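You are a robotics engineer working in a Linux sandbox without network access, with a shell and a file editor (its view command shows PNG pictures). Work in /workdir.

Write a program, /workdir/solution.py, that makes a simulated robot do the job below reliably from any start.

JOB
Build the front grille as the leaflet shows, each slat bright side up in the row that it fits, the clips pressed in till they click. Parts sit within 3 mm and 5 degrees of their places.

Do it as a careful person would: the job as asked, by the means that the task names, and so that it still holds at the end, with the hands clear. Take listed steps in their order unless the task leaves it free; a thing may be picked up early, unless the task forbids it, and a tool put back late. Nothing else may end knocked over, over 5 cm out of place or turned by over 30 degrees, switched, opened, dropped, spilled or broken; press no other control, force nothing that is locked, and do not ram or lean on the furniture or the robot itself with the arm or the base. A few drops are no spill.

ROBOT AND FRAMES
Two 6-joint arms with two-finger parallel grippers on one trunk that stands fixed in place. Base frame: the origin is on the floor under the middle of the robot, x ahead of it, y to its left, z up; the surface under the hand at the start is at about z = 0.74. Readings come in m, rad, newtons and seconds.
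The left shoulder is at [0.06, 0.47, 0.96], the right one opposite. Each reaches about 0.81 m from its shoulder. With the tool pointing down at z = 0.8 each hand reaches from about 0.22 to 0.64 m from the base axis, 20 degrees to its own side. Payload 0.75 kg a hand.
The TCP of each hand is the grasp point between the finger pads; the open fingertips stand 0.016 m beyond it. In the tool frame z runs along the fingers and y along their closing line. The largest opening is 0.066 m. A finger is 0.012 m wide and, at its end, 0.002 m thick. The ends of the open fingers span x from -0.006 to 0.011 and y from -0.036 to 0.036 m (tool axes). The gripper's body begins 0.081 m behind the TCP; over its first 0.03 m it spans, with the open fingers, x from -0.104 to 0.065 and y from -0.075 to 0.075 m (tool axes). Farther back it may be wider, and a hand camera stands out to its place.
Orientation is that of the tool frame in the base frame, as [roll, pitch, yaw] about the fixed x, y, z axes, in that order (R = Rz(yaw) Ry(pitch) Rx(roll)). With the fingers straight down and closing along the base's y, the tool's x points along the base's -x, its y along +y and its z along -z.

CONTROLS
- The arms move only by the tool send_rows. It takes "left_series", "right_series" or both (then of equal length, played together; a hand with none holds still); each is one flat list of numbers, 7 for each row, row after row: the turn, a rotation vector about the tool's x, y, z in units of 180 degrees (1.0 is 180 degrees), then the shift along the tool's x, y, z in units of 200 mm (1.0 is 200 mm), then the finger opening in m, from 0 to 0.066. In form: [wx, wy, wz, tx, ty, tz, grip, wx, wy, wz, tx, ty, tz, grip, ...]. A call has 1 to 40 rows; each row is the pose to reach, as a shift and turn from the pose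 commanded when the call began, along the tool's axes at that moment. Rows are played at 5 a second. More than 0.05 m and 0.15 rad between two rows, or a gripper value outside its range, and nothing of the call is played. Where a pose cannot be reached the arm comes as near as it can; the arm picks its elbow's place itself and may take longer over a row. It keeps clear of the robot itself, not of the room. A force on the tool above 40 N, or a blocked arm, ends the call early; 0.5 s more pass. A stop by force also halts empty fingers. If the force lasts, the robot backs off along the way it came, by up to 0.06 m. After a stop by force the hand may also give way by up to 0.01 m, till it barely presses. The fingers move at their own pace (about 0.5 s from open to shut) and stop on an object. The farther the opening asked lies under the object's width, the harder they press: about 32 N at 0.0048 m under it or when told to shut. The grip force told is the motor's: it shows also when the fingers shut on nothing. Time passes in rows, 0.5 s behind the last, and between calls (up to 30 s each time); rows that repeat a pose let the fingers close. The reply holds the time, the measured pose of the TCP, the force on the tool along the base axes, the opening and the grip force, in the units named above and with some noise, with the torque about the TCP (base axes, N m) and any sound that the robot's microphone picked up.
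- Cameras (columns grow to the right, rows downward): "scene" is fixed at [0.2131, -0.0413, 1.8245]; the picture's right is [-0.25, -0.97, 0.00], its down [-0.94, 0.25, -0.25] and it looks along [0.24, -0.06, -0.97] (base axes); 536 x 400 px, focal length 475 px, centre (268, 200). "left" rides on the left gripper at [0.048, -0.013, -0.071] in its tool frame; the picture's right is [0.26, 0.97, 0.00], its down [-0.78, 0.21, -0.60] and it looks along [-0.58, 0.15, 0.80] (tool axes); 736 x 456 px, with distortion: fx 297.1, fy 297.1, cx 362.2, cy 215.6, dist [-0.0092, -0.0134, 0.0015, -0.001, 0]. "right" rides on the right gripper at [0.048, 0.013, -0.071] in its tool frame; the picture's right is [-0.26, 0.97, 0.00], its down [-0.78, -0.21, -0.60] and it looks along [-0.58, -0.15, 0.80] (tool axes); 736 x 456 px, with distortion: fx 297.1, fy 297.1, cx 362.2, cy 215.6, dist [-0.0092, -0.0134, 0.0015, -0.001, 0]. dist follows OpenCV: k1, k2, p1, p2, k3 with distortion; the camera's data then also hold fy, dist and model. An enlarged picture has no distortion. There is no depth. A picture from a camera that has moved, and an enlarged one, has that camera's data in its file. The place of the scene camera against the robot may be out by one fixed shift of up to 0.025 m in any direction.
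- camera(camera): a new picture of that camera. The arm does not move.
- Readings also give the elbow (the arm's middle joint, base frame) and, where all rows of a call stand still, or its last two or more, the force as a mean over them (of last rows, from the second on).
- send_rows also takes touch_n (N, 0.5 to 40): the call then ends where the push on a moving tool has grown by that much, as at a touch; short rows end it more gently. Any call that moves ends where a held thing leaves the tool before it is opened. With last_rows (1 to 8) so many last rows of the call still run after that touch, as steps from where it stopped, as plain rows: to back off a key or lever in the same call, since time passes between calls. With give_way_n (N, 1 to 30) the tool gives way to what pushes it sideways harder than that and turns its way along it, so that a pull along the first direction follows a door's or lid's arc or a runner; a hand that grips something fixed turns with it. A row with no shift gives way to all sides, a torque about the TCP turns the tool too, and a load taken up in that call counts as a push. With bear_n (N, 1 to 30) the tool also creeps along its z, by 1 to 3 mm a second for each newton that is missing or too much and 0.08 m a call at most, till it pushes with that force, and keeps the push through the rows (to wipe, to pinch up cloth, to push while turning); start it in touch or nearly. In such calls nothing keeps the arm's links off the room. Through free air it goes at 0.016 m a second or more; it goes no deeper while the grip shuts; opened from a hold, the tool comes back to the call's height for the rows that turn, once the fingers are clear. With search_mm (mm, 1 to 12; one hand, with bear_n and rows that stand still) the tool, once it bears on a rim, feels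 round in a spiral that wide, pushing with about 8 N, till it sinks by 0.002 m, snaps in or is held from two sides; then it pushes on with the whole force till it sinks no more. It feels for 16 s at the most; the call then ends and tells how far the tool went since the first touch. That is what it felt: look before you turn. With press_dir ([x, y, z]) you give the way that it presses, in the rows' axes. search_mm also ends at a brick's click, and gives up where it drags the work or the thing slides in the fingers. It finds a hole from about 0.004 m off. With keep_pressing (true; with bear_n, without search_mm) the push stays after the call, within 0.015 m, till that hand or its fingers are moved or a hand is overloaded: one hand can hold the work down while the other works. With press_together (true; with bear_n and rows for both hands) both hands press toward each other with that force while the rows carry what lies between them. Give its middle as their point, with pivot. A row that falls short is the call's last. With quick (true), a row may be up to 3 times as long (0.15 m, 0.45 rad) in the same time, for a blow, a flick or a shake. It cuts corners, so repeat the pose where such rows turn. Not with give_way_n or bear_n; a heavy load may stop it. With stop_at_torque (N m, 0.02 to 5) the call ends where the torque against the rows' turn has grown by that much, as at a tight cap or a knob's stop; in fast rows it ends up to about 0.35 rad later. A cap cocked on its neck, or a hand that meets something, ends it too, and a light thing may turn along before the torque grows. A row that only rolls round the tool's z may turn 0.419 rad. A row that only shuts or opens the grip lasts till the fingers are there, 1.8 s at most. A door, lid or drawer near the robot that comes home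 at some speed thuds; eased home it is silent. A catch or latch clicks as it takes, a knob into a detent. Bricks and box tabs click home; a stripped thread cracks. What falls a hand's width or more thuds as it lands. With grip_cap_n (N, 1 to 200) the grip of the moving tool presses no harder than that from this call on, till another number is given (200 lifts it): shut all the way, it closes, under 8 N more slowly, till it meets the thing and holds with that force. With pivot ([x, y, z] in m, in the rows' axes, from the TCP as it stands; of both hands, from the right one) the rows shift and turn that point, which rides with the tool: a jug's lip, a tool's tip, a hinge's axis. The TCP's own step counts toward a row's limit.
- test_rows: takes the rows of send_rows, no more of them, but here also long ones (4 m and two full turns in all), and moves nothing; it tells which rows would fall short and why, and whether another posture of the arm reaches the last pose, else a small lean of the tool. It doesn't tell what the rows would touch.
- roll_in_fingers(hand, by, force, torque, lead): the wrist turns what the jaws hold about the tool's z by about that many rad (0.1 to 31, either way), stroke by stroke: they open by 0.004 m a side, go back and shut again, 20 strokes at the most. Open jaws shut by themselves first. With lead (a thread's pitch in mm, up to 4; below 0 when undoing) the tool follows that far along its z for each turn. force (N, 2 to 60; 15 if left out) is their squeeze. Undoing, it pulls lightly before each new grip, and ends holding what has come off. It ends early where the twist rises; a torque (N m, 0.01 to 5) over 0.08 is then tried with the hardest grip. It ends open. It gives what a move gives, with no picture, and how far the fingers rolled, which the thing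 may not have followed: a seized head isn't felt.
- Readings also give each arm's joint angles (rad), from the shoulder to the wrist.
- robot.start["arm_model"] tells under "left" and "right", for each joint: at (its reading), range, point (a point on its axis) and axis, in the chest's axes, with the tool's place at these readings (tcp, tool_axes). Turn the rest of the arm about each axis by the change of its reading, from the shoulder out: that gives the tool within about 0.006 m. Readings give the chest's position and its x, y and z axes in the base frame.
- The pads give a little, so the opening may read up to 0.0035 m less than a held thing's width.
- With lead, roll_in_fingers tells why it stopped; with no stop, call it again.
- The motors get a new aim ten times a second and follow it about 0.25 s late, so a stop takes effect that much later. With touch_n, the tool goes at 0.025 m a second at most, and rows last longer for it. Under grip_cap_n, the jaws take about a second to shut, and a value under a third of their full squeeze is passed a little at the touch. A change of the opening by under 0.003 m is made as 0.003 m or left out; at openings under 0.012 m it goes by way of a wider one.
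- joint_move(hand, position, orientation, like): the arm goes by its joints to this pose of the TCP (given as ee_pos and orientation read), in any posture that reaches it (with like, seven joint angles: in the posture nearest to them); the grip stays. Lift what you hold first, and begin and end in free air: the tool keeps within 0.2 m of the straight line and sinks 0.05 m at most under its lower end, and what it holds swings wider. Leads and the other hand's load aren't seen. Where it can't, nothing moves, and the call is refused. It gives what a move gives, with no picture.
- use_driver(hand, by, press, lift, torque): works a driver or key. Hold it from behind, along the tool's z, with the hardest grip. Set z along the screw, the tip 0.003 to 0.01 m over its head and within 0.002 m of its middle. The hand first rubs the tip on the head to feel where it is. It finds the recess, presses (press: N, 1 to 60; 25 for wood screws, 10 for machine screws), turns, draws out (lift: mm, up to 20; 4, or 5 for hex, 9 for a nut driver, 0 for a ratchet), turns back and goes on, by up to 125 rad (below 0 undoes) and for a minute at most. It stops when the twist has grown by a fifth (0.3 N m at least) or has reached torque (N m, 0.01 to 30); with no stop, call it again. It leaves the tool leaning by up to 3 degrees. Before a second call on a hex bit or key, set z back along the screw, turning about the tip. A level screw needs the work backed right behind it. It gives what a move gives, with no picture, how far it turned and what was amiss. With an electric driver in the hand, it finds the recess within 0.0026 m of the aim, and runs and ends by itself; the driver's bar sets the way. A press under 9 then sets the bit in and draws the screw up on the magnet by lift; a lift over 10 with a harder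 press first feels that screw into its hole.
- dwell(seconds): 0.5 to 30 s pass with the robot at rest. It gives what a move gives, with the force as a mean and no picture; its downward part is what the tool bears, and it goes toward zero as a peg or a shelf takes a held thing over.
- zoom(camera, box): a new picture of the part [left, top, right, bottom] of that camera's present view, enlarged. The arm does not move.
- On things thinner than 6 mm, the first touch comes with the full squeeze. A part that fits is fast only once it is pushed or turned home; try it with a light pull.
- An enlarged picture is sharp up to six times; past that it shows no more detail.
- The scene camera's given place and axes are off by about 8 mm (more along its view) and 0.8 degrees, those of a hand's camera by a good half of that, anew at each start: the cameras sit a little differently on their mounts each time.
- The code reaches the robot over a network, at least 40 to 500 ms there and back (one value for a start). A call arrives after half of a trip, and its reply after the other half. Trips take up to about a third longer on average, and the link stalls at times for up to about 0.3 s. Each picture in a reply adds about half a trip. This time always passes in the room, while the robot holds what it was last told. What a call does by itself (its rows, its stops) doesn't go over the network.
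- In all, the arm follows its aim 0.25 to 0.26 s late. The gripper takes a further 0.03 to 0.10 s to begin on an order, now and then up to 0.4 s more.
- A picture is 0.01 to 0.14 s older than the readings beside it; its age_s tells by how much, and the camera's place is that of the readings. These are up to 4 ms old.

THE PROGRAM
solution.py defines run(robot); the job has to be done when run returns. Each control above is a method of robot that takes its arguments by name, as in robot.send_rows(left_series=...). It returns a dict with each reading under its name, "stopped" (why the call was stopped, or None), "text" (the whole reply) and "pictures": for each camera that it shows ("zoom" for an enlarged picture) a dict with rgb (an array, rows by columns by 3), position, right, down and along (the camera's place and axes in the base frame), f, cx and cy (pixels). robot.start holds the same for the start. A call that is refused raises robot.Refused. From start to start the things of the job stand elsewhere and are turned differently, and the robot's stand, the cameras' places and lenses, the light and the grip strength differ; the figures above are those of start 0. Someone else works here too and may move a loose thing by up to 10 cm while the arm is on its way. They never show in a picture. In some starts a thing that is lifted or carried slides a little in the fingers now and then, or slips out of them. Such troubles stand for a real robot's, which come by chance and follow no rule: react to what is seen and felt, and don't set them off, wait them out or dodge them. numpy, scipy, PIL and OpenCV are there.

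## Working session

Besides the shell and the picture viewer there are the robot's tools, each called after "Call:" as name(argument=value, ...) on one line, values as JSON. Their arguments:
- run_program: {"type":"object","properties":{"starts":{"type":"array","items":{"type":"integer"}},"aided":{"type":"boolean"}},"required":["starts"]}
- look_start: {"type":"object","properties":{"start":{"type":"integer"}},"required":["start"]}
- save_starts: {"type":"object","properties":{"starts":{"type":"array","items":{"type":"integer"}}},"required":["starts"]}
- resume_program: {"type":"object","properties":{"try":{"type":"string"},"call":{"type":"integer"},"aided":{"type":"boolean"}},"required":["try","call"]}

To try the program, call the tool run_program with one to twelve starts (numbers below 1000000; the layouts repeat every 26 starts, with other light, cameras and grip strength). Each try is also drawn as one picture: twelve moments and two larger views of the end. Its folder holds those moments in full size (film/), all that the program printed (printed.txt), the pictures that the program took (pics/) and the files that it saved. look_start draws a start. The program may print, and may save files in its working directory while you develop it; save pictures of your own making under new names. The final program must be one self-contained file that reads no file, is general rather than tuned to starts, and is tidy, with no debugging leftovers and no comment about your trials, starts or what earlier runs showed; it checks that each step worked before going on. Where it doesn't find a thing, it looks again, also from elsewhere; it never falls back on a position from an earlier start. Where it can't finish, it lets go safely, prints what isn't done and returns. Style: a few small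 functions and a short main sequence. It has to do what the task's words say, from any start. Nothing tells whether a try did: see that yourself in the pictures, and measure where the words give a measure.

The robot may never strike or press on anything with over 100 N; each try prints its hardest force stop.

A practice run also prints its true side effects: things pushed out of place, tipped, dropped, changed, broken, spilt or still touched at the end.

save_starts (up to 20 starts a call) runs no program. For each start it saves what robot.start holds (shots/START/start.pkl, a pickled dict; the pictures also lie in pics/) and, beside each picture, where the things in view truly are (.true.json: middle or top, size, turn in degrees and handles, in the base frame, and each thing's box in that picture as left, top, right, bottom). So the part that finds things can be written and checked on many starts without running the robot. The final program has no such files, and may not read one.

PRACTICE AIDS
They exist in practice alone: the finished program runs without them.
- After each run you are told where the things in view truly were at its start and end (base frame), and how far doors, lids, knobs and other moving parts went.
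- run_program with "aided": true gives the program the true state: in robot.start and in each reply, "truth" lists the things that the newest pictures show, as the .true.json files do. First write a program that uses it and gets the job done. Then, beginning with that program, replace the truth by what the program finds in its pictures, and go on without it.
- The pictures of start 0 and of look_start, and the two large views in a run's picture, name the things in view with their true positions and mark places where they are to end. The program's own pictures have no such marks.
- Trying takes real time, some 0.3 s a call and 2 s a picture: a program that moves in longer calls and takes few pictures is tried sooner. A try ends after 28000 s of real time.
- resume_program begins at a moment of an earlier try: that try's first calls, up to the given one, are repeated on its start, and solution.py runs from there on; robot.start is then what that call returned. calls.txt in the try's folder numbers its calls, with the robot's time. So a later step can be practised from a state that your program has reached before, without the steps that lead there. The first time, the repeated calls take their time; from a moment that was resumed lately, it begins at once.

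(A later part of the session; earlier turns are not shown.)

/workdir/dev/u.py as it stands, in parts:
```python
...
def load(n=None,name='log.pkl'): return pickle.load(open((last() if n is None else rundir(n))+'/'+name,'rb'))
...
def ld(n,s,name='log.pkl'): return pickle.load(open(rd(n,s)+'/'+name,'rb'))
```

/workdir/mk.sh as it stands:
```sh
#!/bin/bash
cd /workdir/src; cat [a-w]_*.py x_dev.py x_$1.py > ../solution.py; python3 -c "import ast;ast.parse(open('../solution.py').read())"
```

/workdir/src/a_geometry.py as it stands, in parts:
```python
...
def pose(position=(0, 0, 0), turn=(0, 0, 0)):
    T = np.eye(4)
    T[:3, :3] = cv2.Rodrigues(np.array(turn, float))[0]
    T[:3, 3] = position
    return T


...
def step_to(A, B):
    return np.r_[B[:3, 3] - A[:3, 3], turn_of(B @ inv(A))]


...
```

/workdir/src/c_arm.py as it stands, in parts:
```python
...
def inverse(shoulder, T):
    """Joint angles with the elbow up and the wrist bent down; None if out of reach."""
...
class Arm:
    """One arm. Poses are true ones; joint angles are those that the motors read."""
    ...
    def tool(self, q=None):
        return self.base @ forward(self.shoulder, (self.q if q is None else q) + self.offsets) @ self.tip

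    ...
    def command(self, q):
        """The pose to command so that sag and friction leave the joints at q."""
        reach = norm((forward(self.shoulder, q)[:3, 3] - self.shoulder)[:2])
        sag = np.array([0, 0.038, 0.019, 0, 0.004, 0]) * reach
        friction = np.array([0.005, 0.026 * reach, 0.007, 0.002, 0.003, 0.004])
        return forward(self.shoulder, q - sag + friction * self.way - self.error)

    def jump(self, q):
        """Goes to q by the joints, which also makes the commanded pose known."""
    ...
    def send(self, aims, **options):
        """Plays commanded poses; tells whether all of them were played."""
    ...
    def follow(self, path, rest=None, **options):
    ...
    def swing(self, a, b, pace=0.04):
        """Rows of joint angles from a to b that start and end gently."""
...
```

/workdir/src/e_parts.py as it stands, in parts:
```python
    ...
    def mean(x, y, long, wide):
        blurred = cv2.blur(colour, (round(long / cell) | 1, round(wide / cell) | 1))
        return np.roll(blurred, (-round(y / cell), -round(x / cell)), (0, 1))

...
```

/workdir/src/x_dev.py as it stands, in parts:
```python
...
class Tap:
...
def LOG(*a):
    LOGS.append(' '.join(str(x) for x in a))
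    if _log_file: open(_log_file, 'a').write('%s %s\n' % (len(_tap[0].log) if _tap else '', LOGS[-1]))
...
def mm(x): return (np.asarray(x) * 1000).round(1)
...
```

```bash
cd /workdir && python3 dev/sm.py 29; cat dev/lg.sh
```

```text
0 0 | s1@67 p7/0 | s2@117 p8/0 | s3@166 p9/0 | s4@212 p10/0 | s5@258 p16/1 | S@319 p0/0 | c1@356 p1/0 click | c2@412 nolook p14/1 click | c3@504 nolook p6/0 click | c4@552 nolook p22/2 NOCLICK NOCLICK NOCLICK T(the clip does not click) | c4'@665 nolook nolook nolook nolook nolook nolook nolook nolook nolook T(no clip is to be seen) | c4''@793 nolook nolook nolook nolook nolook nolook nolook nolook nolook T(no clip is to be seen) | c4'''@921 nolook nolook nolook nolook nolook nolook nolook nolook nolook T(no clip is to be seen) | c4''''@1050 nolook nolook nolook nolook nolook nolook nolook nolook nolook T(no clip is to be seen)
    NOT DONE clip 4 is not in place
1 1 | s1@66 p16/1 | s2@122 p16/1 | s3@173 p9/0 | s3'@221 p2/0 | s4@259 p8/0 T(a straight move is out of reach) | s4'@304 p9/0 | s5@349 p7/0 T(a straight move is out of reach) | s5'@389 p9/0 | S@436 p0/0 | c1@478 p1/0 click | c2@534 p3/0 click | c3@594 | c3'@617 | c3''@644 p7/0 click | c4@703 nolook nolook nolook T(no clip is to be seen) | c4'@877 nolook T(no grasp leads from where the part li) | c4''@998 nolook T(no grasp leads from where the part li) | c4'''@1121 nolook T(no clip is to be seen) | c4''''@1268 nolook T(no grasp leads from where the part li)
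    NOT DONE clip 4 is not in place
10 10 | s1@66 p1/0 | s2@117 p0/0 | s3@164 p0/0 | s4@209 p0/0 STOP(the held thing left the tool; th) T(the part slipped out of the fingers) | s4'@246 p2/0 | s5@299 p0/0 | S@348 p1/0 | S'@393 p1/0 | c1@424 nolook p3/0 click | c2@480 nolook p13/1 T(the other hand did not get hold of th) | c2'@524 nolook p6/0 click | c3@575 nolook p17/1 click | c4@645 nolook nolook nolook nolook nolook nolook nolook nolook T(no clip is to be seen) | c4'@781 nolook nolook nolook nolook nolook nolook nolook T(no clip is to be seen) | c4''@908 nolook nolook nolook nolook nolook nolook nolook T(no clip is to be seen) | c4'''@1026 nolook nolook nolook nolook nolook nolook nolook nolook T(no clip is to be seen) | c4''''@1124 nolook nolook nolook nolook nolook nolook nolook T(no clip is to be seen)
    NOT DONE clip 4 is not in place
13 13 | s1@67 p0/0 | s2@118 p0/0 | s3@170 p1/0 | s4@217 p2/0 | s5@270 p4/0 | S@321 p1/0 | c1@368 p2/0 click | c2@431 p13/0 click | c3@493 p4/0 click | c4@548 nolook p4/0 NOCLICK NOCLICK NOCLICK T(the clip does not click) | c4'@709 nolook nolook nolook nolook nolook T(no clip is to be seen) | c4''@906 nolook nolook nolook nolook nolook nolook nolook T(no clip is to be seen) | c4'''@1083 nolook nolook nolook nolook nolook nolook nolook T(no clip is to be seen) | c4''''@1249 nolook nolook nolook nolook nolook nolook nolook T(no clip is to be seen)
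    NOT DONE clip 4 is not in place
14 14 | s1@66 p7/0 | s2@115 p5/0 | s3@161 p4/0 | s3'@206 p3/0 | s4@247 p3/0 | s5@294 p2/0 | s5'@349 p3/0 | S@390 p0/0 | c1@433 p2/0 click | c2@492 p16/1 click | c3@558 p15/1 click | c4@633 p28/0 T(the fingers did not get hold of the p) | c4'@660 | c4''@684 p39/2 T(the fingers did not get hold of the p) | c4'''@712 T(a straight move is out of reach) | c4''''@736 p38/0 click
    
18 18 | s1@68 p2/0 | s2@120 p1/0 | s3@164 p12/1 | s4@228 p2/0 STOP(the force on the tool passed its) T(the fingers did not get hold of the p) | s4'@259 p4/0 STOP(the force on the tool passed its) T(the fingers did not get hold of the p) | s4''@288 p3/0 STOP(the force on the tool passed its) T(the fingers did not get hold of the p) | s4'''@319 p6/0 | s5@374 p0/0 | S@417 p1/0 | c1@462 p3/0 click | c2@521 p3/0 click | c3@571 T(a straight move is out of reach) | c3'@615 nolook T(a straight move is out of reach) | c3''@652 p38/1 T(the fingers did not get hold of the p) | c3'''@682 p41/1 T(the fingers did not get hold of the p) | c3''''@710 p40/1 T(the fingers did not get hold of the p)
    NOT DONE clip 3 is not in place
#!/bin/bash
# lg.sh run start [pattern of lines to drop] [from call] [to call]
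grep -v '^ \|^$' /workdir/runs/$(printf %03d $1)_start$2/log.txt | awk -v a=${4:-0} -v b=${5:-99999} '$1>=a && $1<=b' | grep -Ev " (${3:-zzz})" | tr -s ' ' | sed 's/\[ /[/g; s/ \]/]/g' | cut -c1-230
```

```bash
cd /workdir && dev/lg.sh 29 0 'things|travel' 552 700; echo; dev/lg.sh 29 13 'things|travel' 548 740
```

```text
552 surround 0.78 [-0.4 0.4 -0.7 1.9 6.4 0.6]
552 SEATED [0.4 -0.5 -1.6 -0.9]
552 ===== clip 4 0
557 cannot look at [0.32 -0.326 0.76]
566 clip 0.95 0.72 [594.7 -186.7 13.7] [0.95 -0.28 0.17]
566 take cost 6.0
566 plan 22.0 r [0. 2.5 -9.] 90 c6.0 0.05; l [3.8 0. -10.6] 122 c0.0 None; r [0. 0. 2.] 0 c0.0 None; r [0. 0. 2.] 0 c0.0 0.026;
573 settle 4 [0.2 0.2 0.9 -0.3 0.6 -0.8]
577 make good [1.3 0.6 1.6] [1.2 0.5 1.7]
578 closed right 36.5 38.0 [0.8 1.5 -1.6 -5.4 2.4 -2.9]
580 stand 0.4 0.13
586 settle 1 [-0. -0.3 0.1 -0.9 -4.2 -4.7]
587 make good [-0.2 0.3 0.] [-0.2 0.3 0.]
587 giver moved [-1.5 0.1 1.5 0.8 -1.8 2.]
588 closed left 5.9 6.0 [2.3 0.5 -1.5 1.1 -1.7 9.]
597 settle 1 [0.5 -0. 0.2 2. 1.3 2.6]
598 make good [0.2 -0.6 0.2] [0.2 -0.6 0.2]
598 giver moved [-1.6 -0.3 1.4 -1.1 -2.4 -3.7]
599 closed right 16.5 17.0 [1.8 2.1 -1.6 4.2 0.9 8.5]
607 settle 3 [0.6 0.1 0.2 1.3 4. -0.4]
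610 low -0.2,2.8,28 0.1,0.3,28 0.8,-4.6,26
612 settle 1 [0.2 0.2 0.4 3. 2.5 2.6]
615 low 0.0,2.0,27 0.1,-0.2,26 0.9,-3.7,25
616 settle 0 [-0. -0. 0.1 -2. 1.6 0.6]
622 low -0.9,2.1,27 -0.8,1.4,22 -0.4,0.6,19 0.1,0.4,14 0.5,-1.1,10 1.3,-3.0,6
631 settle 3 [-0.8 0.1 -0.9 0.3 6.7 0.6]
634 press 10.0 [2.2 -2.3 -9.4] [1.5, 0.8, 2.4] 0
641 surround 0.78 [0.2 0.1 -0.7 0.9 5.9 0.9]
641 SEATED [0.1 -0.4 -1.5 -1.1]
646 settle 2 [-0.4 -0.2 0. 0.2 1.3 -1.5]
649 press 10.0 [0.3 0.2 -9.2] [1.5, 1.2, 2.1] 0
656 surround 0.77 [-0. -0.1 -0.5 0.7 7.3 0.7]
656 SEATED [0.4 -0. -1.4 -1.]
659 settle 0 [0.2 -0.4 -0.5 -3.1 -1.1 0.2]
662 press 10.0 [0.7 -0.3 -9.4] [0.5, 1.1, 2.0] 0
663 TROUBLE the clip does not click
665 ===== clip 4 1
670 cannot look at [0.322 -0.326 0.76]

548 surround 0.77 [0.3 -0.6 -0.7 0.2 7.1 -2.3]
548 SEATED [-0.3 0.2 -1.1 -1.6]
548 ===== clip 4 0
553 cannot look at [0.248 0.666 0.76]
562 clip 0.99 0.63 [599.5 -20.2 8.4] [-0.49 -0.82 0.28]
562 clip 0.65 0.24 [609.7 -11.3 -0.8] [0.41 0.81 -0.41]
562 take cost 2.0
562 plan 3.5 r [0. 0. 4.7] 32 c2.0 0.029; r [0. 0. 4.7] 32 c1.4 0.026;
571 settle 6 [-1.5 -0. -2. -3. 7. -1.9]
575 make good [1.3 0.3 1.7] [0.1 -0. 0.6]
576 closed right 16.3 17.0 [-1.2 0.2 -1. -3.1 -2. 8.]
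578 stand 1.0 0.0
584 settle 4 [-0.3 -0.2 0.3 -4.1 5.1 1.4]
587 low 0.1,0.3,30 0.2,0.4,26 -0.2,-0.6,26
594 settle 6 [-1.4 -1.1 -0.9 -1.7 1.6 -2.9]
597 low 0.6,-0.8,30 0.9,-1.2,26 0.5,-2.3,25
604 settle 6 [-0.5 1.4 1.2 1.2 -1.4 2.9]
607 low -1.5,-1.0,30 -0.9,-1.0,25 -0.4,-2.3,25
614 settle 6 [-1.7 -0.2 -2. -3.6 2.1 1.]
617 low -0.8,-1.1,29 -0.2,-1.5,25 -0.4,-2.3,25
618 settle 0 [0.1 0.6 1.1 5.6 -5.2 -0.3]
621 low 0.3,-1.1,32 1.0,-1.1,26 0.3,-1.5,25
626 settle 4 [-0.6 0. -0.6 2.1 0.8 -0.7]
629 low -0.9,-0.1,29 -1.4,-0.2,25 -1.2,-1.8,25
636 settle 6 [-0.7 -0.9 -0.5 -5.7 1.1 -1.6]
642 low -0.1,-0.4,30 0.4,-0.7,25 1.2,0.6,19 1.3,2.0,13 2.5,4.4,6 3.7,5.9,2
648 settle 5 [0.4 0.3 0. 3.2 -0.6 0.5]
654 low -0.2,-0.2,30 0.2,-0.4,25 0.6,-0.5,19 1.0,0.4,14 2.3,2.5,8 2.7,4.9,2
666 settle 6 [-0.6 -0.1 0.2 -1.4 3.3 1.8]
669 press 10.0 [1.1 0.8 -8.5] [-0.9, 0.6, 2.7] 0
677 surround 0.79 [0.7 0.3 -1. 0.1 7.8 2.1]
677 SEATED [-0.6 0. -1.5 -2.]
684 settle 3 [-0.2 -0.9 -1.4 -1.4 3.4 0.9]
687 press 10.0 [0.6 1.5 -7.6] [1.1, 1.2, 1.9] 0
695 surround 0.79 [-0.1 0.4 -0.7 -3.3 7.1 0.]
695 SEATED [-1. 0.8 -0.5 -2.]
703 settle 4 [0.8 0.5 0.7 6.6 -5.6 -2.1]
706 press 10.0 [1. 1.6 -8.5] [-0.5, 0.1, 2.2] 0
707 TROUBLE the clip does not click
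709 ===== clip 4 1
714 cannot look at [0.248 0.666 0.76]
723 cannot look at [0.248 -0.336 0.76]
```

View /workdir/runs/029_start13/film.png

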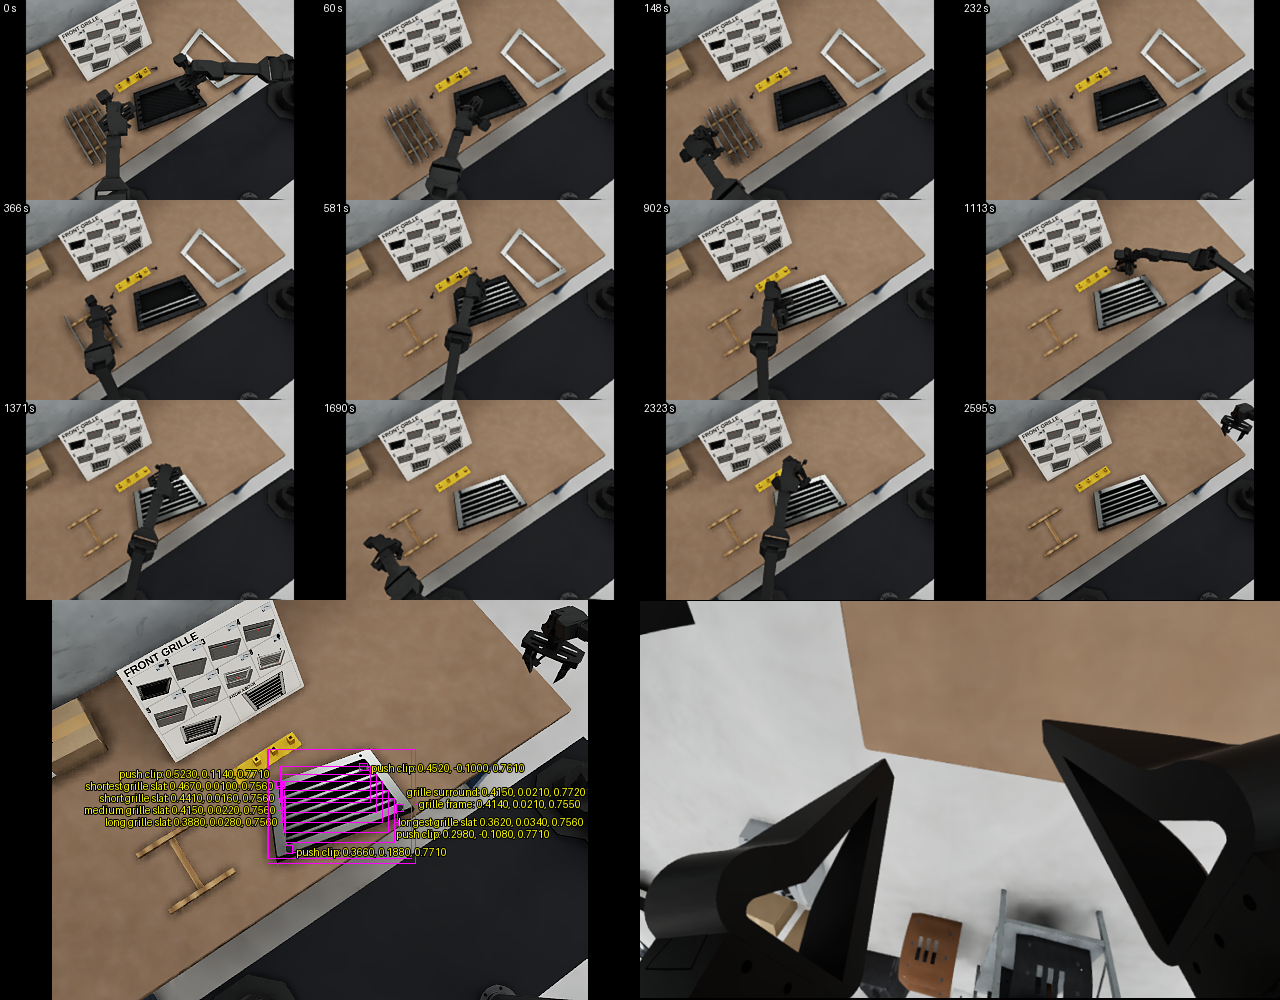

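```bash
cd /workdir; dev/lg.sh 29 1 'things|travel|shine' 173 440 | cut -c1-200
```

```text
173 frame 0.91 [0.1 -0.3 2.2]
173 slat 315.2 0 22.5 3.2
173 SEATED [0. -0.6 -0.5 -0. -3.2 -3.8]
173 ===== slat 3 0
184 slat 304.0 0 26.5 9.9
184 plan 9.4 l [32.3 0. -4.2] 32 c2.6 0.022; l [32.3 0. -4.2] 32 c6.8 0.019;
190 settle 3 [0.5 -0.1 -0.2 -2.4 -3.6 2.6]
191 make good [0. -0.2 -0.1] [0. -0.2 -0.1]
192 closed left 9.0 10.0 [-0.7 -0.4 -0.3 -0.6 -2. -1.1]
199 settle 3 [-0.3 0.6 0.1 1.1 -3.2 -1.2]
211 low -4.2,-2.1,19 3.4,-1.8,16 5.2,-0.4,16 -3.2,1.6,13 -4.2,0.3,13 1.0,0.6,8 3.9,2.0,7 -3.5,1.7,5 -4.5,0.3,5 -1.1,1.9,5 1.5,2.1,5 3.4,2.2,5
221 frame 0.86 [0.2 -0.1 -1.1]
221 slat 303.6 0 31.0 52.7
221 SEATED [4. -0.6 8. -0. -52.7 -1.3]
221 ===== slat 3 1
227 slat 302.4 0 32.0 52.7
227 plan 1.6 r [0. 0. -5.] 0 c1.1 0.022; r [0. 0. -5.] 0 c0.5 0.019;
232 settle 2 [-0.1 -0.4 -0.3 2.7 0.6 -0.3]
233 make good [0.9 0.1 0.4] [0.9 0.1 0.4]
234 closed right 9.0 10.0 [-0.2 -1.2 -0.6 1. -2.9 1.9]
238 settle 1 [-0.7 0.1 -0.7 -1.2 1.3 1.1]
250 low -4.5,-1.9,18 1.9,-1.9,17 1.1,0.4,15 -1.5,-0.4,11 -1.8,-0.2,10 -0.2,-1.5,10 -0.2,-0.9,7 -1.8,-0.3,3 -1.5,-0.6,2 -1.0,-1.0,1 -0.9,-0.9,1 -1.0,-0.8,1
259 frame 0.83 [0.5 0.2 -0.5]
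259 slat 302.0 0 23.5 3.3
259 SEATED [-0.2 -0.4 0.5 -0. -3.3 -2.6]
259 ===== slat 4 0
270 slat 290.0 0 16.0 6.9
270 plan 7.7 l [-2.7 0. -4.2] 32 c1.3 0.022; l [-2.7 0. -4.2] 32 c6.4 0.019;
276 settle 3 [0. 0.3 0.4 2.1 -3.6 -3.]
277 make good [-0.3 -0.3 -0.1] [-0.3 -0.3 -0.1]
278 closed left 9.0 10.0 [0.7 -0.3 0.3 0.2 1.5 0.4]
281 settle 0 [0.1 0.5 -0.2 -3.5 -0.5 2.]
291 TROUBLE a straight move is out of reach
304 frame 0.89 [-0.8 1.3 -2.9]
304 slat 313.3 -90.0 25.0 19.2
304 SEATED None
304 ===== slat 4 1
315 slat 291.6 0 15.0 6.9
315 plan 8.6 l [-33. 0. -4.6] 24 c2.8 0.022; l [-33. 0. -4.6] 24 c5.8 0.019;
319 settle 1 [-0.4 0.1 -0.2 -3.6 2.5 -0.]
320 make good [-0.3 0.4 -0.2] [-0.3 0.4 -0.2]
321 closed left 9.0 10.0 [-1. -1.2 0.4 0.2 0.3 -4.3]
327 settle 3 [0.1 -0. -0.7 0.8 1.4 1.2]
339 low 3.8,2.5,19 -2.5,3.4,19 -1.7,-1.7,17 4.1,-0.7,14 6.5,-0.2,12 -0.3,0.4,11 -0.0,-0.9,12 2.2,0.3,3 2.0,0.2,4 1.8,0.1,1 1.9,0.2,1 1.9,0.2,1
349 frame 0.84 [0.2 -0.1 0.4]
349 slat 291.6 0 22.5 3.4
349 SEATED [-0.2 0.2 -0.5 -0. -3.4 -1.4]
349 ===== slat 5 0
360 slat 278.8 0 27.0 0.0
360 plan 6.9 l [-2. 0. -4.6] 24 c1.0 0.022; l [-2. 0. -4.6] 24 c5.9 0.019;
365 settle 2 [-0.3 0.1 -0.5 1.6 1.5 1.2]
367 make good [0. -0.5 0.6] [0. -0.5 0.6]
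368 closed left 9.0 10.0 [0.6 0.3 -0.6 -0.5 1.1 0.3]
374 settle 2 [-0.3 0.1 -0.1 2.2 -3.6 1.4]
376 TROUBLE a straight move is out of reach
389 frame 0.88 [0.1 -0.4 -2.3]
389 slat 357.5 -90.0 33.0 -72.7
389 SEATED None
389 ===== slat 5 1
400 slat 279.2 0 15.0 0.0
400 plan 8.8 l [-33. 0. -4.6] 24 c3.8 0.022; l [-33. 0. -4.6] 24 c5.0 0.019;
406 settle 3 [-0.6 0.6 -1.2 -1.4 -1. 0.]
408 make good [-0.3 -0.1 0.7] [-0.3 -0.1 0.7]
409 closed left 9.0 10.0 [-0.1 -0.1 -0.7 2.9 0.5 -2.8]
414 settle 2 [0.2 -0.2 0.6 -2.2 -2. 0.4]
426 low 3.4,1.8,19 -3.5,3.0,19 -2.9,-2.7,17 3.5,0.2,15 5.8,-1.0,13 -0.9,-0.5,12 -1.2,-1.7,12 1.0,0.0,3 0.7,-0.0,3 -0.1,-0.1,2 0.1,-0.0,2 0.3,0.1,-0
436 frame 0.86 [-0.3 0.4 0.7]
436 slat 279.2 0 23.0 -0.0
436 SEATED [0.8 0.6 0. 0. -0. 1.4]
436 ===== the surround 0
```

```bash
cd /workdir && dev/lg.sh 29 1 'things|travel|shine' 594 1000 | cut -c1-200; echo; dev/lg.sh 29 10 'things|travel|shine' 645 780
```

```text
594 surround 0.81 [-0.5 -0.5 -0.8 5.3 -6.7 -0.]
594 SEATED [-1.3 0.8 -0.6 -2.3]
594 ===== clip 3 0
608 clip 0.93 0.67 [553.2 -79.8 13.3] [0.95 -0.22 0.22]
608 take cost 15.5
608 push cost 20.5
612 settle 1 [0.2 -0.4 0.5 3.6 3.3 -0.9]
616 make good [-2.5 -3.9 -4.8] [-1.8 -3.1 -4.8]
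616 pushed [48.1 20. 4.8]
617 ===== clip 3 1
631 clip 0.93 0.66 [551.4 -81.1 13.2] [0.95 -0.22 0.21]
631 take cost 16.4
631 push cost 23.5
638 settle 4 [-0.3 0.7 0.5 1.2 0. 0.6]
642 make good [-1.6 -1.7 -3.2] [-2. -1.2 -3.1]
643 pushed [5. -0.1 9.8]
644 ===== clip 3 2
667 clip 0.98 0.67 [608.4 -261.3 8.] [-0.62 -0.76 0.21]
667 clip 0.63 0.2 [618.8 -257.1 4.3] [0.57 0.74 -0.36]
667 take cost 1.6
667 plan 7.1 r [0. 0. 4.7] 32 c5.8 0.029; r [0. 0. 4.7] 32 c1.3 0.026;
671 settle 1 [-0.7 0.1 -0.2 3.2 6.1 -0.9]
673 make good [-0.3 0.1 -0.1] [-0.3 0.1 -0.1]
674 closed right 16.2 17.0 [0.5 0.4 -0.1 -1.8 0.6 3.9]
676 stand 0.77 0.01
679 settle 1 [-0.2 0.1 -1.4 -1.4 5.5 -1.3]
685 low -0.1,0.4,30 -0.2,0.5,24 -0.4,0.1,18 -0.3,0.2,12 0.3,-1.0,5 0.8,-1.3,-0
694 settle 3 [-0. -0.1 0.1 2.3 1.7 1.9]
696 press 6.0 [-0.4 -0.1 -0.3] [-2.3, -2.7, 19.5] 1
703 surround 0.8 [0.2 0. -0.9 6.5 -6.4 -0.8]
703 SEATED [-1.6 1. -0.5 -2.4]
703 ===== clip 4 0
762 cannot look at [0.206 0.176 0.76]
804 clip 0.69 0.26 [693.3 -273.7 32.2] [0. -0. 1.]
804 clip 0.68 0.12 [687.9 -258.4 28.2] [-0. 0. 1.]
804 clip 0.67 0.19 [690.4 -233.8 23.8] [-0. 0. 1.]
813 clip 0.98 0.5 [499.6 -84.1 8.6] [0.01 -0.97 0.22]
813 clip 0.82 0.26 [494.9 -73. 4.4] [-0.2 0.98 -0.04]
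813 clip 0.66 0.26 [495.3 -98.1 14.8] [-0.18 -0.94 0.28]
826 cannot look at [0.752 0.02 0.76]
853 cannot look at [0.774 0.022 0.76]
875 TROUBLE no clip is to be seen
877 ===== clip 4 1
945 cannot look at [0.206 0.176 0.76]
987 clip 0.68 0.25 [693.1 -273.7 32.3] [-0. -0. 1.]
987 clip 0.68 0.14 [688.1 -258.1 27.2] [-0. 0. 1.]
987 clip 0.67 0.18 [695.2 -239. 30.5] [0. -0. 1.]
996 clip 0.98 0.56 [499.5 -83.4 9.1] [-0. -0.95 0.31]
996 clip 0.8 0.25 [496.4 -76.8 14.7] [-0.06 0.98 0.17]
996 clip 0.68 0.24 [494.5 -100.1 11.6] [-0.22 -0.97 0.13]
996 take cost 40
996 push cost 54.3
996 TROUBLE no grasp leads from where the part lies to its place
998 ===== clip 4 2

645 surround 0.77 [0.1 -0.2 -0.7 -2.3 -5.3 -1.2]
645 SEATED [0.3 -0.8 -1.6 -0.7]
645 ===== clip 4 0
650 cannot look at [0.616 -0.014 0.76]
663 cannot look at [0.62 -0.018 0.76]
663 cannot look at [0.222 0.044 0.76]
681 cannot look at [0.784 -0.008 0.76]
693 cannot look at [0.618 -0.036 0.76]
735 cannot look at [0.618 0.004 0.76]
753 cannot look at [0.69 0.136 0.76]
753 cannot look at [0.714 0.214 0.76]
779 TROUBLE no clip is to be seen
```

```bash
cd /workdir && cat dev/lib.py | head -70; python3 - <<'E'
import pickle,numpy as np
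np.set_printoptions(precision=4,suppress=True,linewidth=200)
o=pickle.load(open('runs/029_start13/out.pkl','rb'))
for i in list(range(562,604)):
    n,kw,r=o['log'][i]
    print(i+1,n,len(kw.get('right_series',[]))//7,np.array(r.get('right_joint angles',[])),np.array(r.get('right_wrist_force',[])))
s=pickle.load(open('shots/0/start.pkl','rb'))
print([j['range'] for j in s['arm_model']['right']['joints']] if 'joints' in s['arm_model']['right'] else s['arm_model']['right'])
E
```

```text
import glob,json,pickle,time,sys,os
for f in sorted(glob.glob('/workdir/src/[a-w]_*.py')): exec(compile(open(f).read(),f,'exec'))
exec(open('/workdir/src/x_dev.py').read())
from u import mont,gam,rd,ld
def pic(f):
    p=json.load(open(f)); p['rgb']=cv2.imread(f[:-4]+'png')[...,::-1].copy()
    for k in ('position','right','down','along','dist'):
        if k in p: p[k]=np.array(p[k],float)
    return p
def pics(n,s,kind='*'): return [pic(f) for f in sorted(glob.glob(rd(n,s)+f'/pics/*_{kind}.json')) if 'true' not in f]
class Fake:
    def __init__(s,start): s.start=pickle.load(open(f'/workdir/shots/{start%26}/start.pkl','rb')); s.queue=[]
    def camera(s,camera): return {'pictures':{camera:s.queue.pop(0)}}
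    def zoom(s,camera,box): return {'pictures':{'zoom':s.queue.pop(0)}}
def asview(arm,p): arm.robot.queue=[p]; return arm.look()
def draw(view,T,outline,im=None,col=(0,255,0),spacing=0.004):
    im=gam(np.nan_to_num(view.rgb)).copy() if im is None else im
    P,_=along(*outline(view,T),spacing)
    for u in view.project(apply(T,P)):
        if abs(u).max()<5000: cv2.circle(im,(int(round(u[0])),int(round(u[1]))),1,col,-1)
    return im
def stitched(o):
    t=o['tiles']; p=dict(t[0]); p['rgb']=np.vstack([np.hstack([t[0]['rgb'],t[1]['rgb']]),np.hstack([t[2]['rgb'],t[3]['rgb']])]); return p
def survey(s): return ld(15 if s<12 else 16,s,'out.pkl')
def things(s): return json.load(open(f'/workdir/shots/{s%26}/pics/000_scene.true.json'))['things']
def calarm(s,side,c):
    a=Arm(Fake(s),side); a.base,a.offsets,a.mount,a.tip=c['base'],c['offsets'],c['mount'],c['tip']; return a
def runarm(n,s,side,c):
    f=Fake(s); f.start['pictures'][side]=pics(n,s,side)[0]; a=Arm(f,side); a.base,a.offsets,a.mount,a.tip=c['base'],c['offsets'],c['mount'],c['tip']; return a
def runviews(n,s,lo=0,hi=99999,kinds=('left','right')):
    "calibrated hand views of a run, by call number"
    o=ld(n,s,'out.pkl'); files=sorted((f for f in glob.glob(rd(n,s)+'/pics/*.json') if 'true' not in f),key=lambda f:int(os.path.basename(f).split('_')[0]))
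    calls=[(i+1,e) for i,e in enumerate(o['log']) if e[0] in('camera','zoom')]; files=files[len(files)-len(calls):]; out=[]
    for (c,e),f in zip(calls,files):
        side=e[1]['camera']
        if lo<=c<=hi and side in kinds:
            p=pic(f)
            if side=='scene': v=View(p,o['scene'])
            else:
                a=calarm(s,side,o['cal'][side]); a.given_mount=o['given'][side] if 'given' in o else a.given_mount
                a.width=next(x[2][side+'_grip_width'] for x in o['log'][c::-1] if side+'_grip_width' in x[2]); v=asview(a,p); v.tool=v.T@inv(a.mount)
            v.call,v.side,v.pic=c,side,p; out.append(v)
    return out,o
def rect(v,T,lo,hi,z,cell):
    return np.nan_to_num(v.sample(v.rgb,v.project(apply(T,grid(lo,hi,z,cell)))))[::-1]
563 send_rows 26 [ 0.579  0.991  0.     0.874  0.466  0.698 -0.721] [-9.9 -6.9  1.5]
564 send_rows 2 [ 0.579  0.991  0.     0.876  0.468  0.688 -0.726] [-2.4 -0.8  1.7]
565 send_rows 9 [ 0.578  1.07   0.     0.883  0.517  0.618 -0.785] [-3.6 -2.2  2.1]
566 send_rows 8 [ 0.583  1.07   0.     0.894  0.527  0.604 -0.794] [-4.3 -5.1  2.2]
567 send_rows 8 [ 0.583  1.073  0.     0.88   0.513  0.611 -0.787] [ 0.3 -0.9  1.6]
568 send_rows 8 [ 0.579  1.061  0.     0.906  0.534  0.606 -0.805] [-1.2 -0.3  1.8]
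569 send_rows 8 [ 0.585  1.059  0.     0.908  0.522  0.604 -0.787] [-6.1 -3.   2.5]
570 send_rows 8 [ 0.579  1.073  0.     0.878  0.517  0.621 -0.782] [-10.1  -6.8   3.2]
571 send_rows 8 [ 0.579  1.066  0.     0.89   0.525  0.607 -0.798] [-4.9 -3.3  2.8]
572 send_rows 6 [ 0.579  1.101  0.     0.892  0.557  0.572 -0.833] [-0.3 -0.1  3.1]
573 send_rows 2 [ 0.579  1.112  0.     0.887  0.545  0.585 -0.819] [-10.7  -8.    3.6]
574 send_rows 2 [ 0.581  1.114  0.     0.883  0.555  0.586 -0.829] [-9.9 -5.8  3.1]
575 send_rows 2 [ 0.581  1.114  0.     0.881  0.555  0.579 -0.829] [-5.1 -4.7  2.4]
576 send_rows 2 [ 0.581  1.114  0.     0.881  0.541  0.579 -0.824] [-4.2 -3.4  1.6]
577 send_rows 10 [ 0.581  0.984  0.     0.881  0.456  0.698 -0.709] [-0.5  0.  -4.4]
578 camera 0 [] []
579 send_rows 23 [ 0.937  0.833  0.     1.028 -0.578  1.41  -1.321] [-6.1 -8.5  1. ]
580 send_rows 8 [ 0.932  0.887  0.     1.063 -0.586  1.335 -1.279] [1.2 2.5 1.2]
581 send_rows 8 [ 0.939  0.878  0.     1.063 -0.604  1.34  -1.255] [-1.3 -1.6  2.2]
582 send_rows 8 [ 0.935  0.887  0.     1.045 -0.599  1.344 -1.271] [1.  1.9 1.3]
583 send_rows 8 [ 0.93   0.885  0.     1.045 -0.6    1.351 -1.272] [-0.3 -0.1  2.2]
584 send_rows 8 [ 0.934  0.883  0.     1.054 -0.6    1.339 -1.264] [-0.1  0.   1.7]
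585 send_rows 3 [ 0.934  0.89   0.     1.054 -0.599  1.335 -1.262] [0.  0.7 2.3]
586 send_rows 4 [ 0.934  0.897  0.     1.058 -0.599  1.326 -1.258] [0.8 2.5 4.3]
587 send_rows 4 [ 0.935  0.899  0.     1.058 -0.609  1.326 -1.255] [-5.3 -6.7  9.6]
588 send_rows 9 [ 0.939  0.887  0.     1.049 -0.597  1.353 -1.269] [-2.9 -4.9  2.3]
589 send_rows 8 [ 0.939  0.883  0.     1.056 -0.592  1.337 -1.269] [-4.4 -6.9  1.8]
590 send_rows 8 [ 0.937  0.885  0.     1.044 -0.595  1.346 -1.267] [-0.2 -0.2  2.9]
591 send_rows 8 [ 0.942  0.88   0.     1.066 -0.599  1.346 -1.26 ] [-7.1 -9.5  2.6]
592 send_rows 8 [ 0.939  0.885  0.     1.045 -0.6    1.349 -1.267] [-3.1 -4.   3.1]
593 send_rows 8 [ 0.935  0.887  0.     1.042 -0.595  1.347 -1.272] [-0.8 -1.   2.3]
594 send_rows 8 [ 0.937  0.888  0.     1.04  -0.597  1.347 -1.272] [0.8 0.3 1.5]
595 send_rows 3 [ 0.937  0.89   0.     1.052 -0.599  1.335 -1.26 ] [1.4 1.4 2.8]
596 send_rows 3 [ 0.937  0.899  0.     1.052 -0.602  1.326 -1.257] [-1.4 -0.6  4.5]
597 send_rows 4 [ 0.939  0.902  0.     1.052 -0.613  1.326 -1.251] [-6.  -5.6  8.5]
598 send_rows 8 [ 0.935  0.876  0.     1.073 -0.597  1.337 -1.26 ] [-5.2 -6.7  2.5]
599 send_rows 8 [ 0.935  0.869  0.     1.08  -0.6    1.332 -1.262] [-2.5 -4.9  1.8]
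600 send_rows 8 [ 0.937  0.876  0.     1.063 -0.599  1.339 -1.264] [-3.1 -3.   2.4]
601 send_rows 8 [ 0.937  0.876  0.     1.063 -0.604  1.34  -1.264] [-0.1  0.2  2.5]
602 send_rows 8 [ 0.935  0.878  0.     1.059 -0.6    1.339 -1.264] [ 0.8 -0.9  2.3]
603 send_rows 8 [ 0.935  0.871  0.     1.079 -0.593  1.332 -1.264] [-2.3 -3.3  1.4]
604 send_rows 8 [ 0.934  0.876  0.     1.073 -0.599  1.335 -1.262] [1.9 3.  1.7]
{'at': [0.65764, -0.08378, 0.0, 1.63555, 0.00052, 1.60797, 0.65555], 'range': [[-3.05433, 3.05433], [-1.81514, 1.22173], [0.0, 0.0], [0.03491, 3.10669], [-3.05433, 3.05433], [-1.8326, 2.19911], [-3.05433, 3.05433]], 'point': [[0.06, -0.47, -0.048], [0.06, -0.47, 0.0], [0.06, -0.47, 0.0], [0.0871, -0.4491, 0.3039], [0.2454, -0.3268, 0.3077], [0.3245, -0.2657, 0.3096], [0.3229, -0.2668, 0.2049]], 'axis': [[0.0, 0.0, 1.0], [-0.6113, 0.7914, 0.0], [0.0, 0.0, 0.0], [-0.6113, 0.7914, 0.0], [0.7913, 0.6112, 0.019], [-0.6113, 0.7914, 0.0005], [-0.0147, -0.0107, -0.9998]], 'slides': [False, False, False, False, False, False, False], 'tcp': [0.3216, -0.2678, 0.1099], 'tool_axes': [[-0.9999, -0.0013, 0.0139], [-0.0015, 0.9999, -0.0107], [-0.0139, -0.0107, -0.9998]]}
```

```bash
cd /workdir/dev && cat > aims.py <<'E'
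from lib import *
def aims(n,s):
    o=ld(n,s,'out.pkl'); aim={}; out=[]
    sh={'left':np.array([0.06,0.47,0.96]),'right':np.array([0.06,-0.47,0.96])}
    for i,(name,kw,r) in enumerate(o['log']):
        if name=='joint_move':
            aim[kw['hand']]=pose(kw['position'],Rotation.from_euler('xyz',kw['orientation']).as_rotvec())
        if name=='send_rows':
            for side in sh:
                if side+'_series' in kw:
                    rows=np.reshape(kw[side+'_series'],(-1,7)); A=[aim[side]@pose(w[3:6]*0.2,w[:3]*np.pi) for w in rows]
                    read=pose(r[side+'_ee_pos'],Rotation.from_euler('xyz',r[side+'_orientation']).as_rotvec())
                    out.append((i+1,side,[inverse(sh[side],a) for a in A],inverse(sh[side],read),r))
                    aim[side]=read if r['stopped'] else A[-1]
    return out
if __name__=='__main__':
    n,s,lo,hi=map(int,sys.argv[1:5])
    for c,side,Q,q,r in aims(n,s):
        if lo<=c<=hi: print(c,side[0],len(Q),'cmd',mm(Q[-1]),'q-cmd',mm(q-Q[-1]),'q-prev row',mm(q-Q[-2])[:3],'first',mm(Q[0]-Q[-1])[:3])
E
python3 aims.py 29 13 579 604; python3 aims.py 29 14 600 612
```

```text
579 r 23 cmd [  933.1   822.8  1015.2  -585.   1405.2 -1313.1] q-cmd [ 4.3 10.7 12.2  8.1  6.1 -7.4] q-prev row [ 4.3 10.7 12.2] first [-351.6   86.9 -103.7]
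580 r 8 cmd [  935.6   872.3  1059.7  -594.2  1338.7 -1267.8] q-cmd [ -3.2  15.1   1.7   9.2  -2.1 -11.5] q-prev row [ 1.8 15.1  1.7] first [ 15. -16. -12.]
581 r 8 cmd [  937.1   869.3  1049.8  -606.4  1345.2 -1257.7] q-cmd [ 2.1  9.  10.1  3.3 -1.8  3.7] q-prev row [ 7.1  9.  10.1] first [ 15.  -44.5 -26. ]
582 r 8 cmd [  934.4   872.3  1045.6  -603.5  1345.1 -1265.3] q-cmd [ 0.8 13.6  0.3  4.7 -1.9 -4.1] q-prev row [ 5.8 13.6  0.3] first [ 15.  -44.5 -26. ]
583 r 8 cmd [  933.8   871.5  1048.4  -602.7  1345.  -1265.2] q-cmd [-3.2 13.9 -3.3  3.3  6.8 -6. ] q-prev row [ 1.8 13.9 -3.3] first [ 15.  -44.5 -26. ]
584 r 8 cmd [  935.4   871.   1051.6  -601.6  1340.7 -1264.2] q-cmd [-1.3 11.7  4.5  1.7 -4.1  2.1] q-prev row [ 3.7 11.7  4.5] first [ 15.  -44.5 -26. ]
585 r 3 cmd [  935.3   879.5  1051.9  -601.7  1335.3 -1261.8] q-cmd [-1.1  9.   4.3  4.  -1.2  0. ] q-prev row [-1.1  9.   4.3] first [ 0.  -3.9 -1.3]
586 r 4 cmd [  935.2   889.   1054.6  -603.5  1325.2 -1254.7] q-cmd [-0.9  7.8  2.1  4.8  2.6 -3.5] q-prev row [-0.9  7.8  2.1] first [ 0.  -6.4 -1.7]
587 r 4 cmd [  935.2   898.8  1056.8  -605.3  1315.3 -1247.8] q-cmd [-0.  -1.   1.7 -3.1 11.6 -5.9] q-prev row [-0.  -1.   1.7] first [ 0.  -6.5 -1.4]
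588 r 9 cmd [  939.8   873.   1047.   -599.4  1347.2 -1264.8] q-cmd [-1.5 14.6  0.3  3.4  6.5 -4.3] q-prev row [ 3.4 14.6  0.3] first [  5.3 -11.9  -3.5]
589 r 8 cmd [  939.9   870.9  1048.8  -599.7  1339.9 -1262. ] q-cmd [-0.3 12.8  6.8  8.6 -2.9 -7.3] q-prev row [ 4.7 12.8  6.8] first [ 15.  -44.5 -26. ]
590 r 8 cmd [  939.3   871.9  1045.6  -602.3  1344.6 -1260.5] q-cmd [-2.4 13.8 -1.6  8.5  1.2 -6.4] q-prev row [ 2.6 13.8 -1.6] first [ 15.  -44.5 -26. ]
591 r 8 cmd [  940.    871.8  1048.2  -603.6  1344.9 -1260.1] q-cmd [ 1.8  6.5 20.6  6.1 -1.3  1.1] q-prev row [ 6.8  6.5 20.6] first [ 15.  -44.5 -26. ]
592 r 8 cmd [  938.3   875.4  1038.4  -603.   1346.3 -1263.7] q-cmd [ 0.9  9.4  7.5  4.4  1.1 -3. ] q-prev row [5.9 9.4 7.5] first [ 15.  -44.5 -26. ]
593 r 8 cmd [  937.9   875.8  1040.   -601.9  1345.7 -1263.5] q-cmd [-2.3 11.8  1.7  8.7  2.3 -8.2] q-prev row [ 2.7 11.8  1.7] first [ 15.  -44.5 -26. ]
594 r 8 cmd [  939.3   874.7  1043.8  -603.4  1344.9 -1260.8] q-cmd [ -1.7  13.6  -3.4   6.8   2.6 -10.5] q-prev row [ 3.3 13.6 -3.4] first [ 15.  -44.5 -26. ]
595 r 3 cmd [  939.6   881.   1050.8  -604.7  1335.8 -1252.3] q-cmd [-2.3  8.6  2.5  6.3 -2.8 -8.4] q-prev row [-2.3  8.6  2.5] first [ 0.  -3.9 -1.3]
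596 r 3 cmd [  939.6   890.5  1053.6  -606.4  1325.6 -1245.3] q-cmd [ -2.3   9.2  -2.    6.1   1.2 -11.4] q-prev row [-2.3  9.2 -2. ] first [ 0.  -4.8 -1.3]
597 r 4 cmd [  939.6   900.3  1055.7  -608.2  1315.8 -1238.3] q-cmd [ -1.    1.6  -3.   -3.8  10.6 -12.5] q-prev row [-1.   1.6 -3. ] first [ 0.  -6.5 -1.4]
598 r 8 cmd [  937.1   862.9  1068.7  -605.1  1334.7 -1254.6] q-cmd [-1.2 12.4  7.2  9.4 -0.1 -5.2] q-prev row [ 3.8 12.4  7.2] first [ 15.  -44.4 -12. ]
599 r 8 cmd [  936.9   862.7  1062.4  -607.5  1336.8 -1257.4] q-cmd [-1.2  5.2 17.9  7.9 -6.4 -4. ] q-prev row [ 3.8  5.2 17.9] first [ 15.  -44.4 -26. ]
600 r 8 cmd [  936.9   866.3  1057.1  -606.8  1339.9 -1258. ] q-cmd [ 0.3 10.1  6.4 10.3 -3.2 -5.9] q-prev row [ 5.3 10.1  6.4] first [ 15.  -44.4 -26. ]
601 r 8 cmd [  936.2   865.6  1060.2  -607.6  1339.9 -1257.3] q-cmd [ 0.3 11.   2.6  6.1  1.4 -6.2] q-prev row [ 5.3 11.   2.6] first [ 15.  -44.4 -26. ]
602 r 8 cmd [  935.8   864.9  1063.6  -605.9  1337.6 -1256.9] q-cmd [ 0.2 13.6 -3.5  5.7  1.3 -5.3] q-prev row [ 5.2 13.6 -3.5] first [ 15.  -44.4 -26. ]
603 r 8 cmd [  935.7   863.2  1068.4  -604.9  1336.5 -1257.1] q-cmd [-0.8  6.7 11.5 11.  -5.6 -5.6] q-prev row [ 4.2  6.7 11.5] first [ 15.  -44.4 -26. ]
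604 r 8 cmd [  936.1   865.8  1063.3  -607.   1339.4 -1257. ] q-cmd [-2.9 10.2  8.8  9.1 -3.9 -4.4] q-prev row [ 2.1 10.2  8.8] first [ 15.  -44.4 -26. ]
600 l 8 cmd [-1010.4   623.9  1409.3    -0.9  1152.2   -19.7] q-cmd [ 1.4 10.3  2.9  3.8 -1.   1.2] q-prev row [-3.5 10.3  2.9] first [-15.1 -41.2 -26.1]
601 l 8 cmd [-1011.3   622.8  1412.     -0.9  1149.5   -20.7] q-cmd [ 2.3  7.   6.2  1.7 -4.9  2.9] q-prev row [-2.6  7.   6.2] first [-15.1 -41.2 -26.1]
602 l 3 cmd [-1012.2   632.   1415.4     0.1  1138.1   -22. ] q-cmd [ 3.1  7.3  6.7  0.7 -6.9  4.2] q-prev row [3.1 7.3 6.7] first [-0.  -4.1 -1.9]
603 l 4 cmd [-1012.2   641.9  1419.6     0.1  1124.    -22.1] q-cmd [ 3.7  8.7  4.2  0.7 -2.8  4.9] q-prev row [3.7 8.7 4.2] first [-0.  -6.7 -2.7]
604 l 3 cmd [-1012.1   652.1  1423.4     0.1  1110.    -22.1] q-cmd [ 2.1 -2.3  2.3  0.7  0.1  3.3] q-prev row [ 2.1 -2.3  2.3] first [-0.  -5.1 -1.8]
605 l 4 cmd [-1012.    662.6  1426.7     0.2  1096.2   -22.1] q-cmd [  2.3 -12.7   0.7   1.1  -3.9   5.3] q-prev row [  2.3 -12.7   0.7] first [-0.  -7.  -2.2]
606 l 9 cmd [-1012.    631.5  1397.3     0.   1156.6   -21.7] q-cmd [ 1.  10.1  2.6  0.4 -0.5  1.2] q-prev row [-3.9 10.1  2.6] first [-7.6 -7.7  5.7]
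607 l 8 cmd [-1011.6   629.6  1400.6     2.3  1152.9   -21.3] q-cmd [ 1.5 13.5  0.1  0.4  3.   0.8] q-prev row [-3.4 13.5  0.1] first [-15.1 -41.4 -26.1]
608 l 3 cmd [-1011.8   635.9  1405.7     2.4  1139.2   -21.1] q-cmd [ 1.6  9.9  2.7  2.7 -1.7  0.4] q-prev row [1.6 9.9 2.7] first [-0.  -4.1 -1.9]
609 l 4 cmd [-1011.7   645.8  1409.9     2.4  1125.1   -21.1] q-cmd [ 1.2  6.8  6.3  2.7 -2.2  0. ] q-prev row [1.2 6.8 6.3] first [-0.  -6.6 -2.8]
610 l 4 cmd [-1011.7   656.   1413.7     2.4  1111.1   -21.2] q-cmd [0.5 5.7 6.1 0.5 0.1 1.4] q-prev row [0.5 5.7 6.1] first [-0.  -6.8 -2.5]
611 l 4 cmd [-1011.6   666.3  1417.      2.5  1097.4   -21.2] q-cmd [-0.4 10.2  2.8  0.4  3.9  1.5] q-prev row [-0.4 10.2  2.8] first [-0.  -6.9 -2.2]
612 l 4 cmd [-1011.5   676.9  1420.      2.5  1083.8   -21.2] q-cmd [ 0.1  0.2  1.6  0.4 13.   1.1] q-prev row [0.1 0.2 1.6] first [-0.  -7.1 -1.9]
```

```bash
cd /workdir && cat > src/x_rep.py <<'E'
def run(robot):
    robot = Tap(robot)
    arm = Arm(robot, 'right'); left = Arm(robot, 'left'); left.jump(left.parked); arm.jump(arm.parked)
    for q in (np.array([0.935, 0.75, 1.05, -0.6, 1.34, -1.265]), np.array([0.58, 0.9, 0.88, 0.5, 0.62, -0.8])):
        arm.follow(arm.swing(arm.goal, q))
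        sign = np.array([-1, 1, 1, -1, -1, 1]); small = np.array([0.010, 0.016, 0.012, 0.012, 0.012, 0.016])
        def direct(devs, ways):
            arm.goal = q; arm.send([arm.command(q + d) if not setattr(arm, 'way', w) else 0 for d, w in zip(devs, ways)])
        profiles = {
         'A': lambda: arm.follow([q - sign * small * s for s in (1, 1, 0.7, 0.4, 0.15, 0)], sign * 1.0),
         'B': lambda: arm.follow([q - sign * small * s for s in (1, 2, 2, *np.linspace(2, 0, 12))], sign * 1.0),
         'C': lambda: direct([-sign * small * s for s in (1, 2, 2, 2, 2, 2, 2, 2, *np.linspace(2, 0, 20), 0)], [sign * w for w in (-1, -1, -1, -0.6, -0.2, 0.2, 0.6, 1, *[1] * 21)]),
         'D': lambda: direct([sign * small * 2 * s * (-1) ** (k // 2) for k, s in enumerate([*np.linspace(1, 0, 28), 0, 0])], [0 * sign] * 30),
         'E': lambda: direct([-sign * small * s for s in (1, 2, 3, 3, 3, 3, 2, 1, 0, 0)], [sign * w for w in (-1, -1, -1, 0, 1, 1, 1, 1, 1, 1)]),
        }
        for name, f in profiles.items():
            Q = []; P = []
            for k in range(8):
                f(); Q.append(arm.q - q); P.append(step_to(arm.tool(q), arm.tool())[:3])
            LOG(name, 'mean', mm(np.mean(Q, 0)), 'sd', mm(np.std(Q, 0)), 'tip sd', mm(np.std(P, 0)))
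            Q = []
            for k in range(3):
                arm.send([arm.aim] * 3); Q.append(arm.q - q)
            LOG('   creep', mm(Q[-1] - Q[0]))
E
./mk.sh rep
```

```text
(no output)
```

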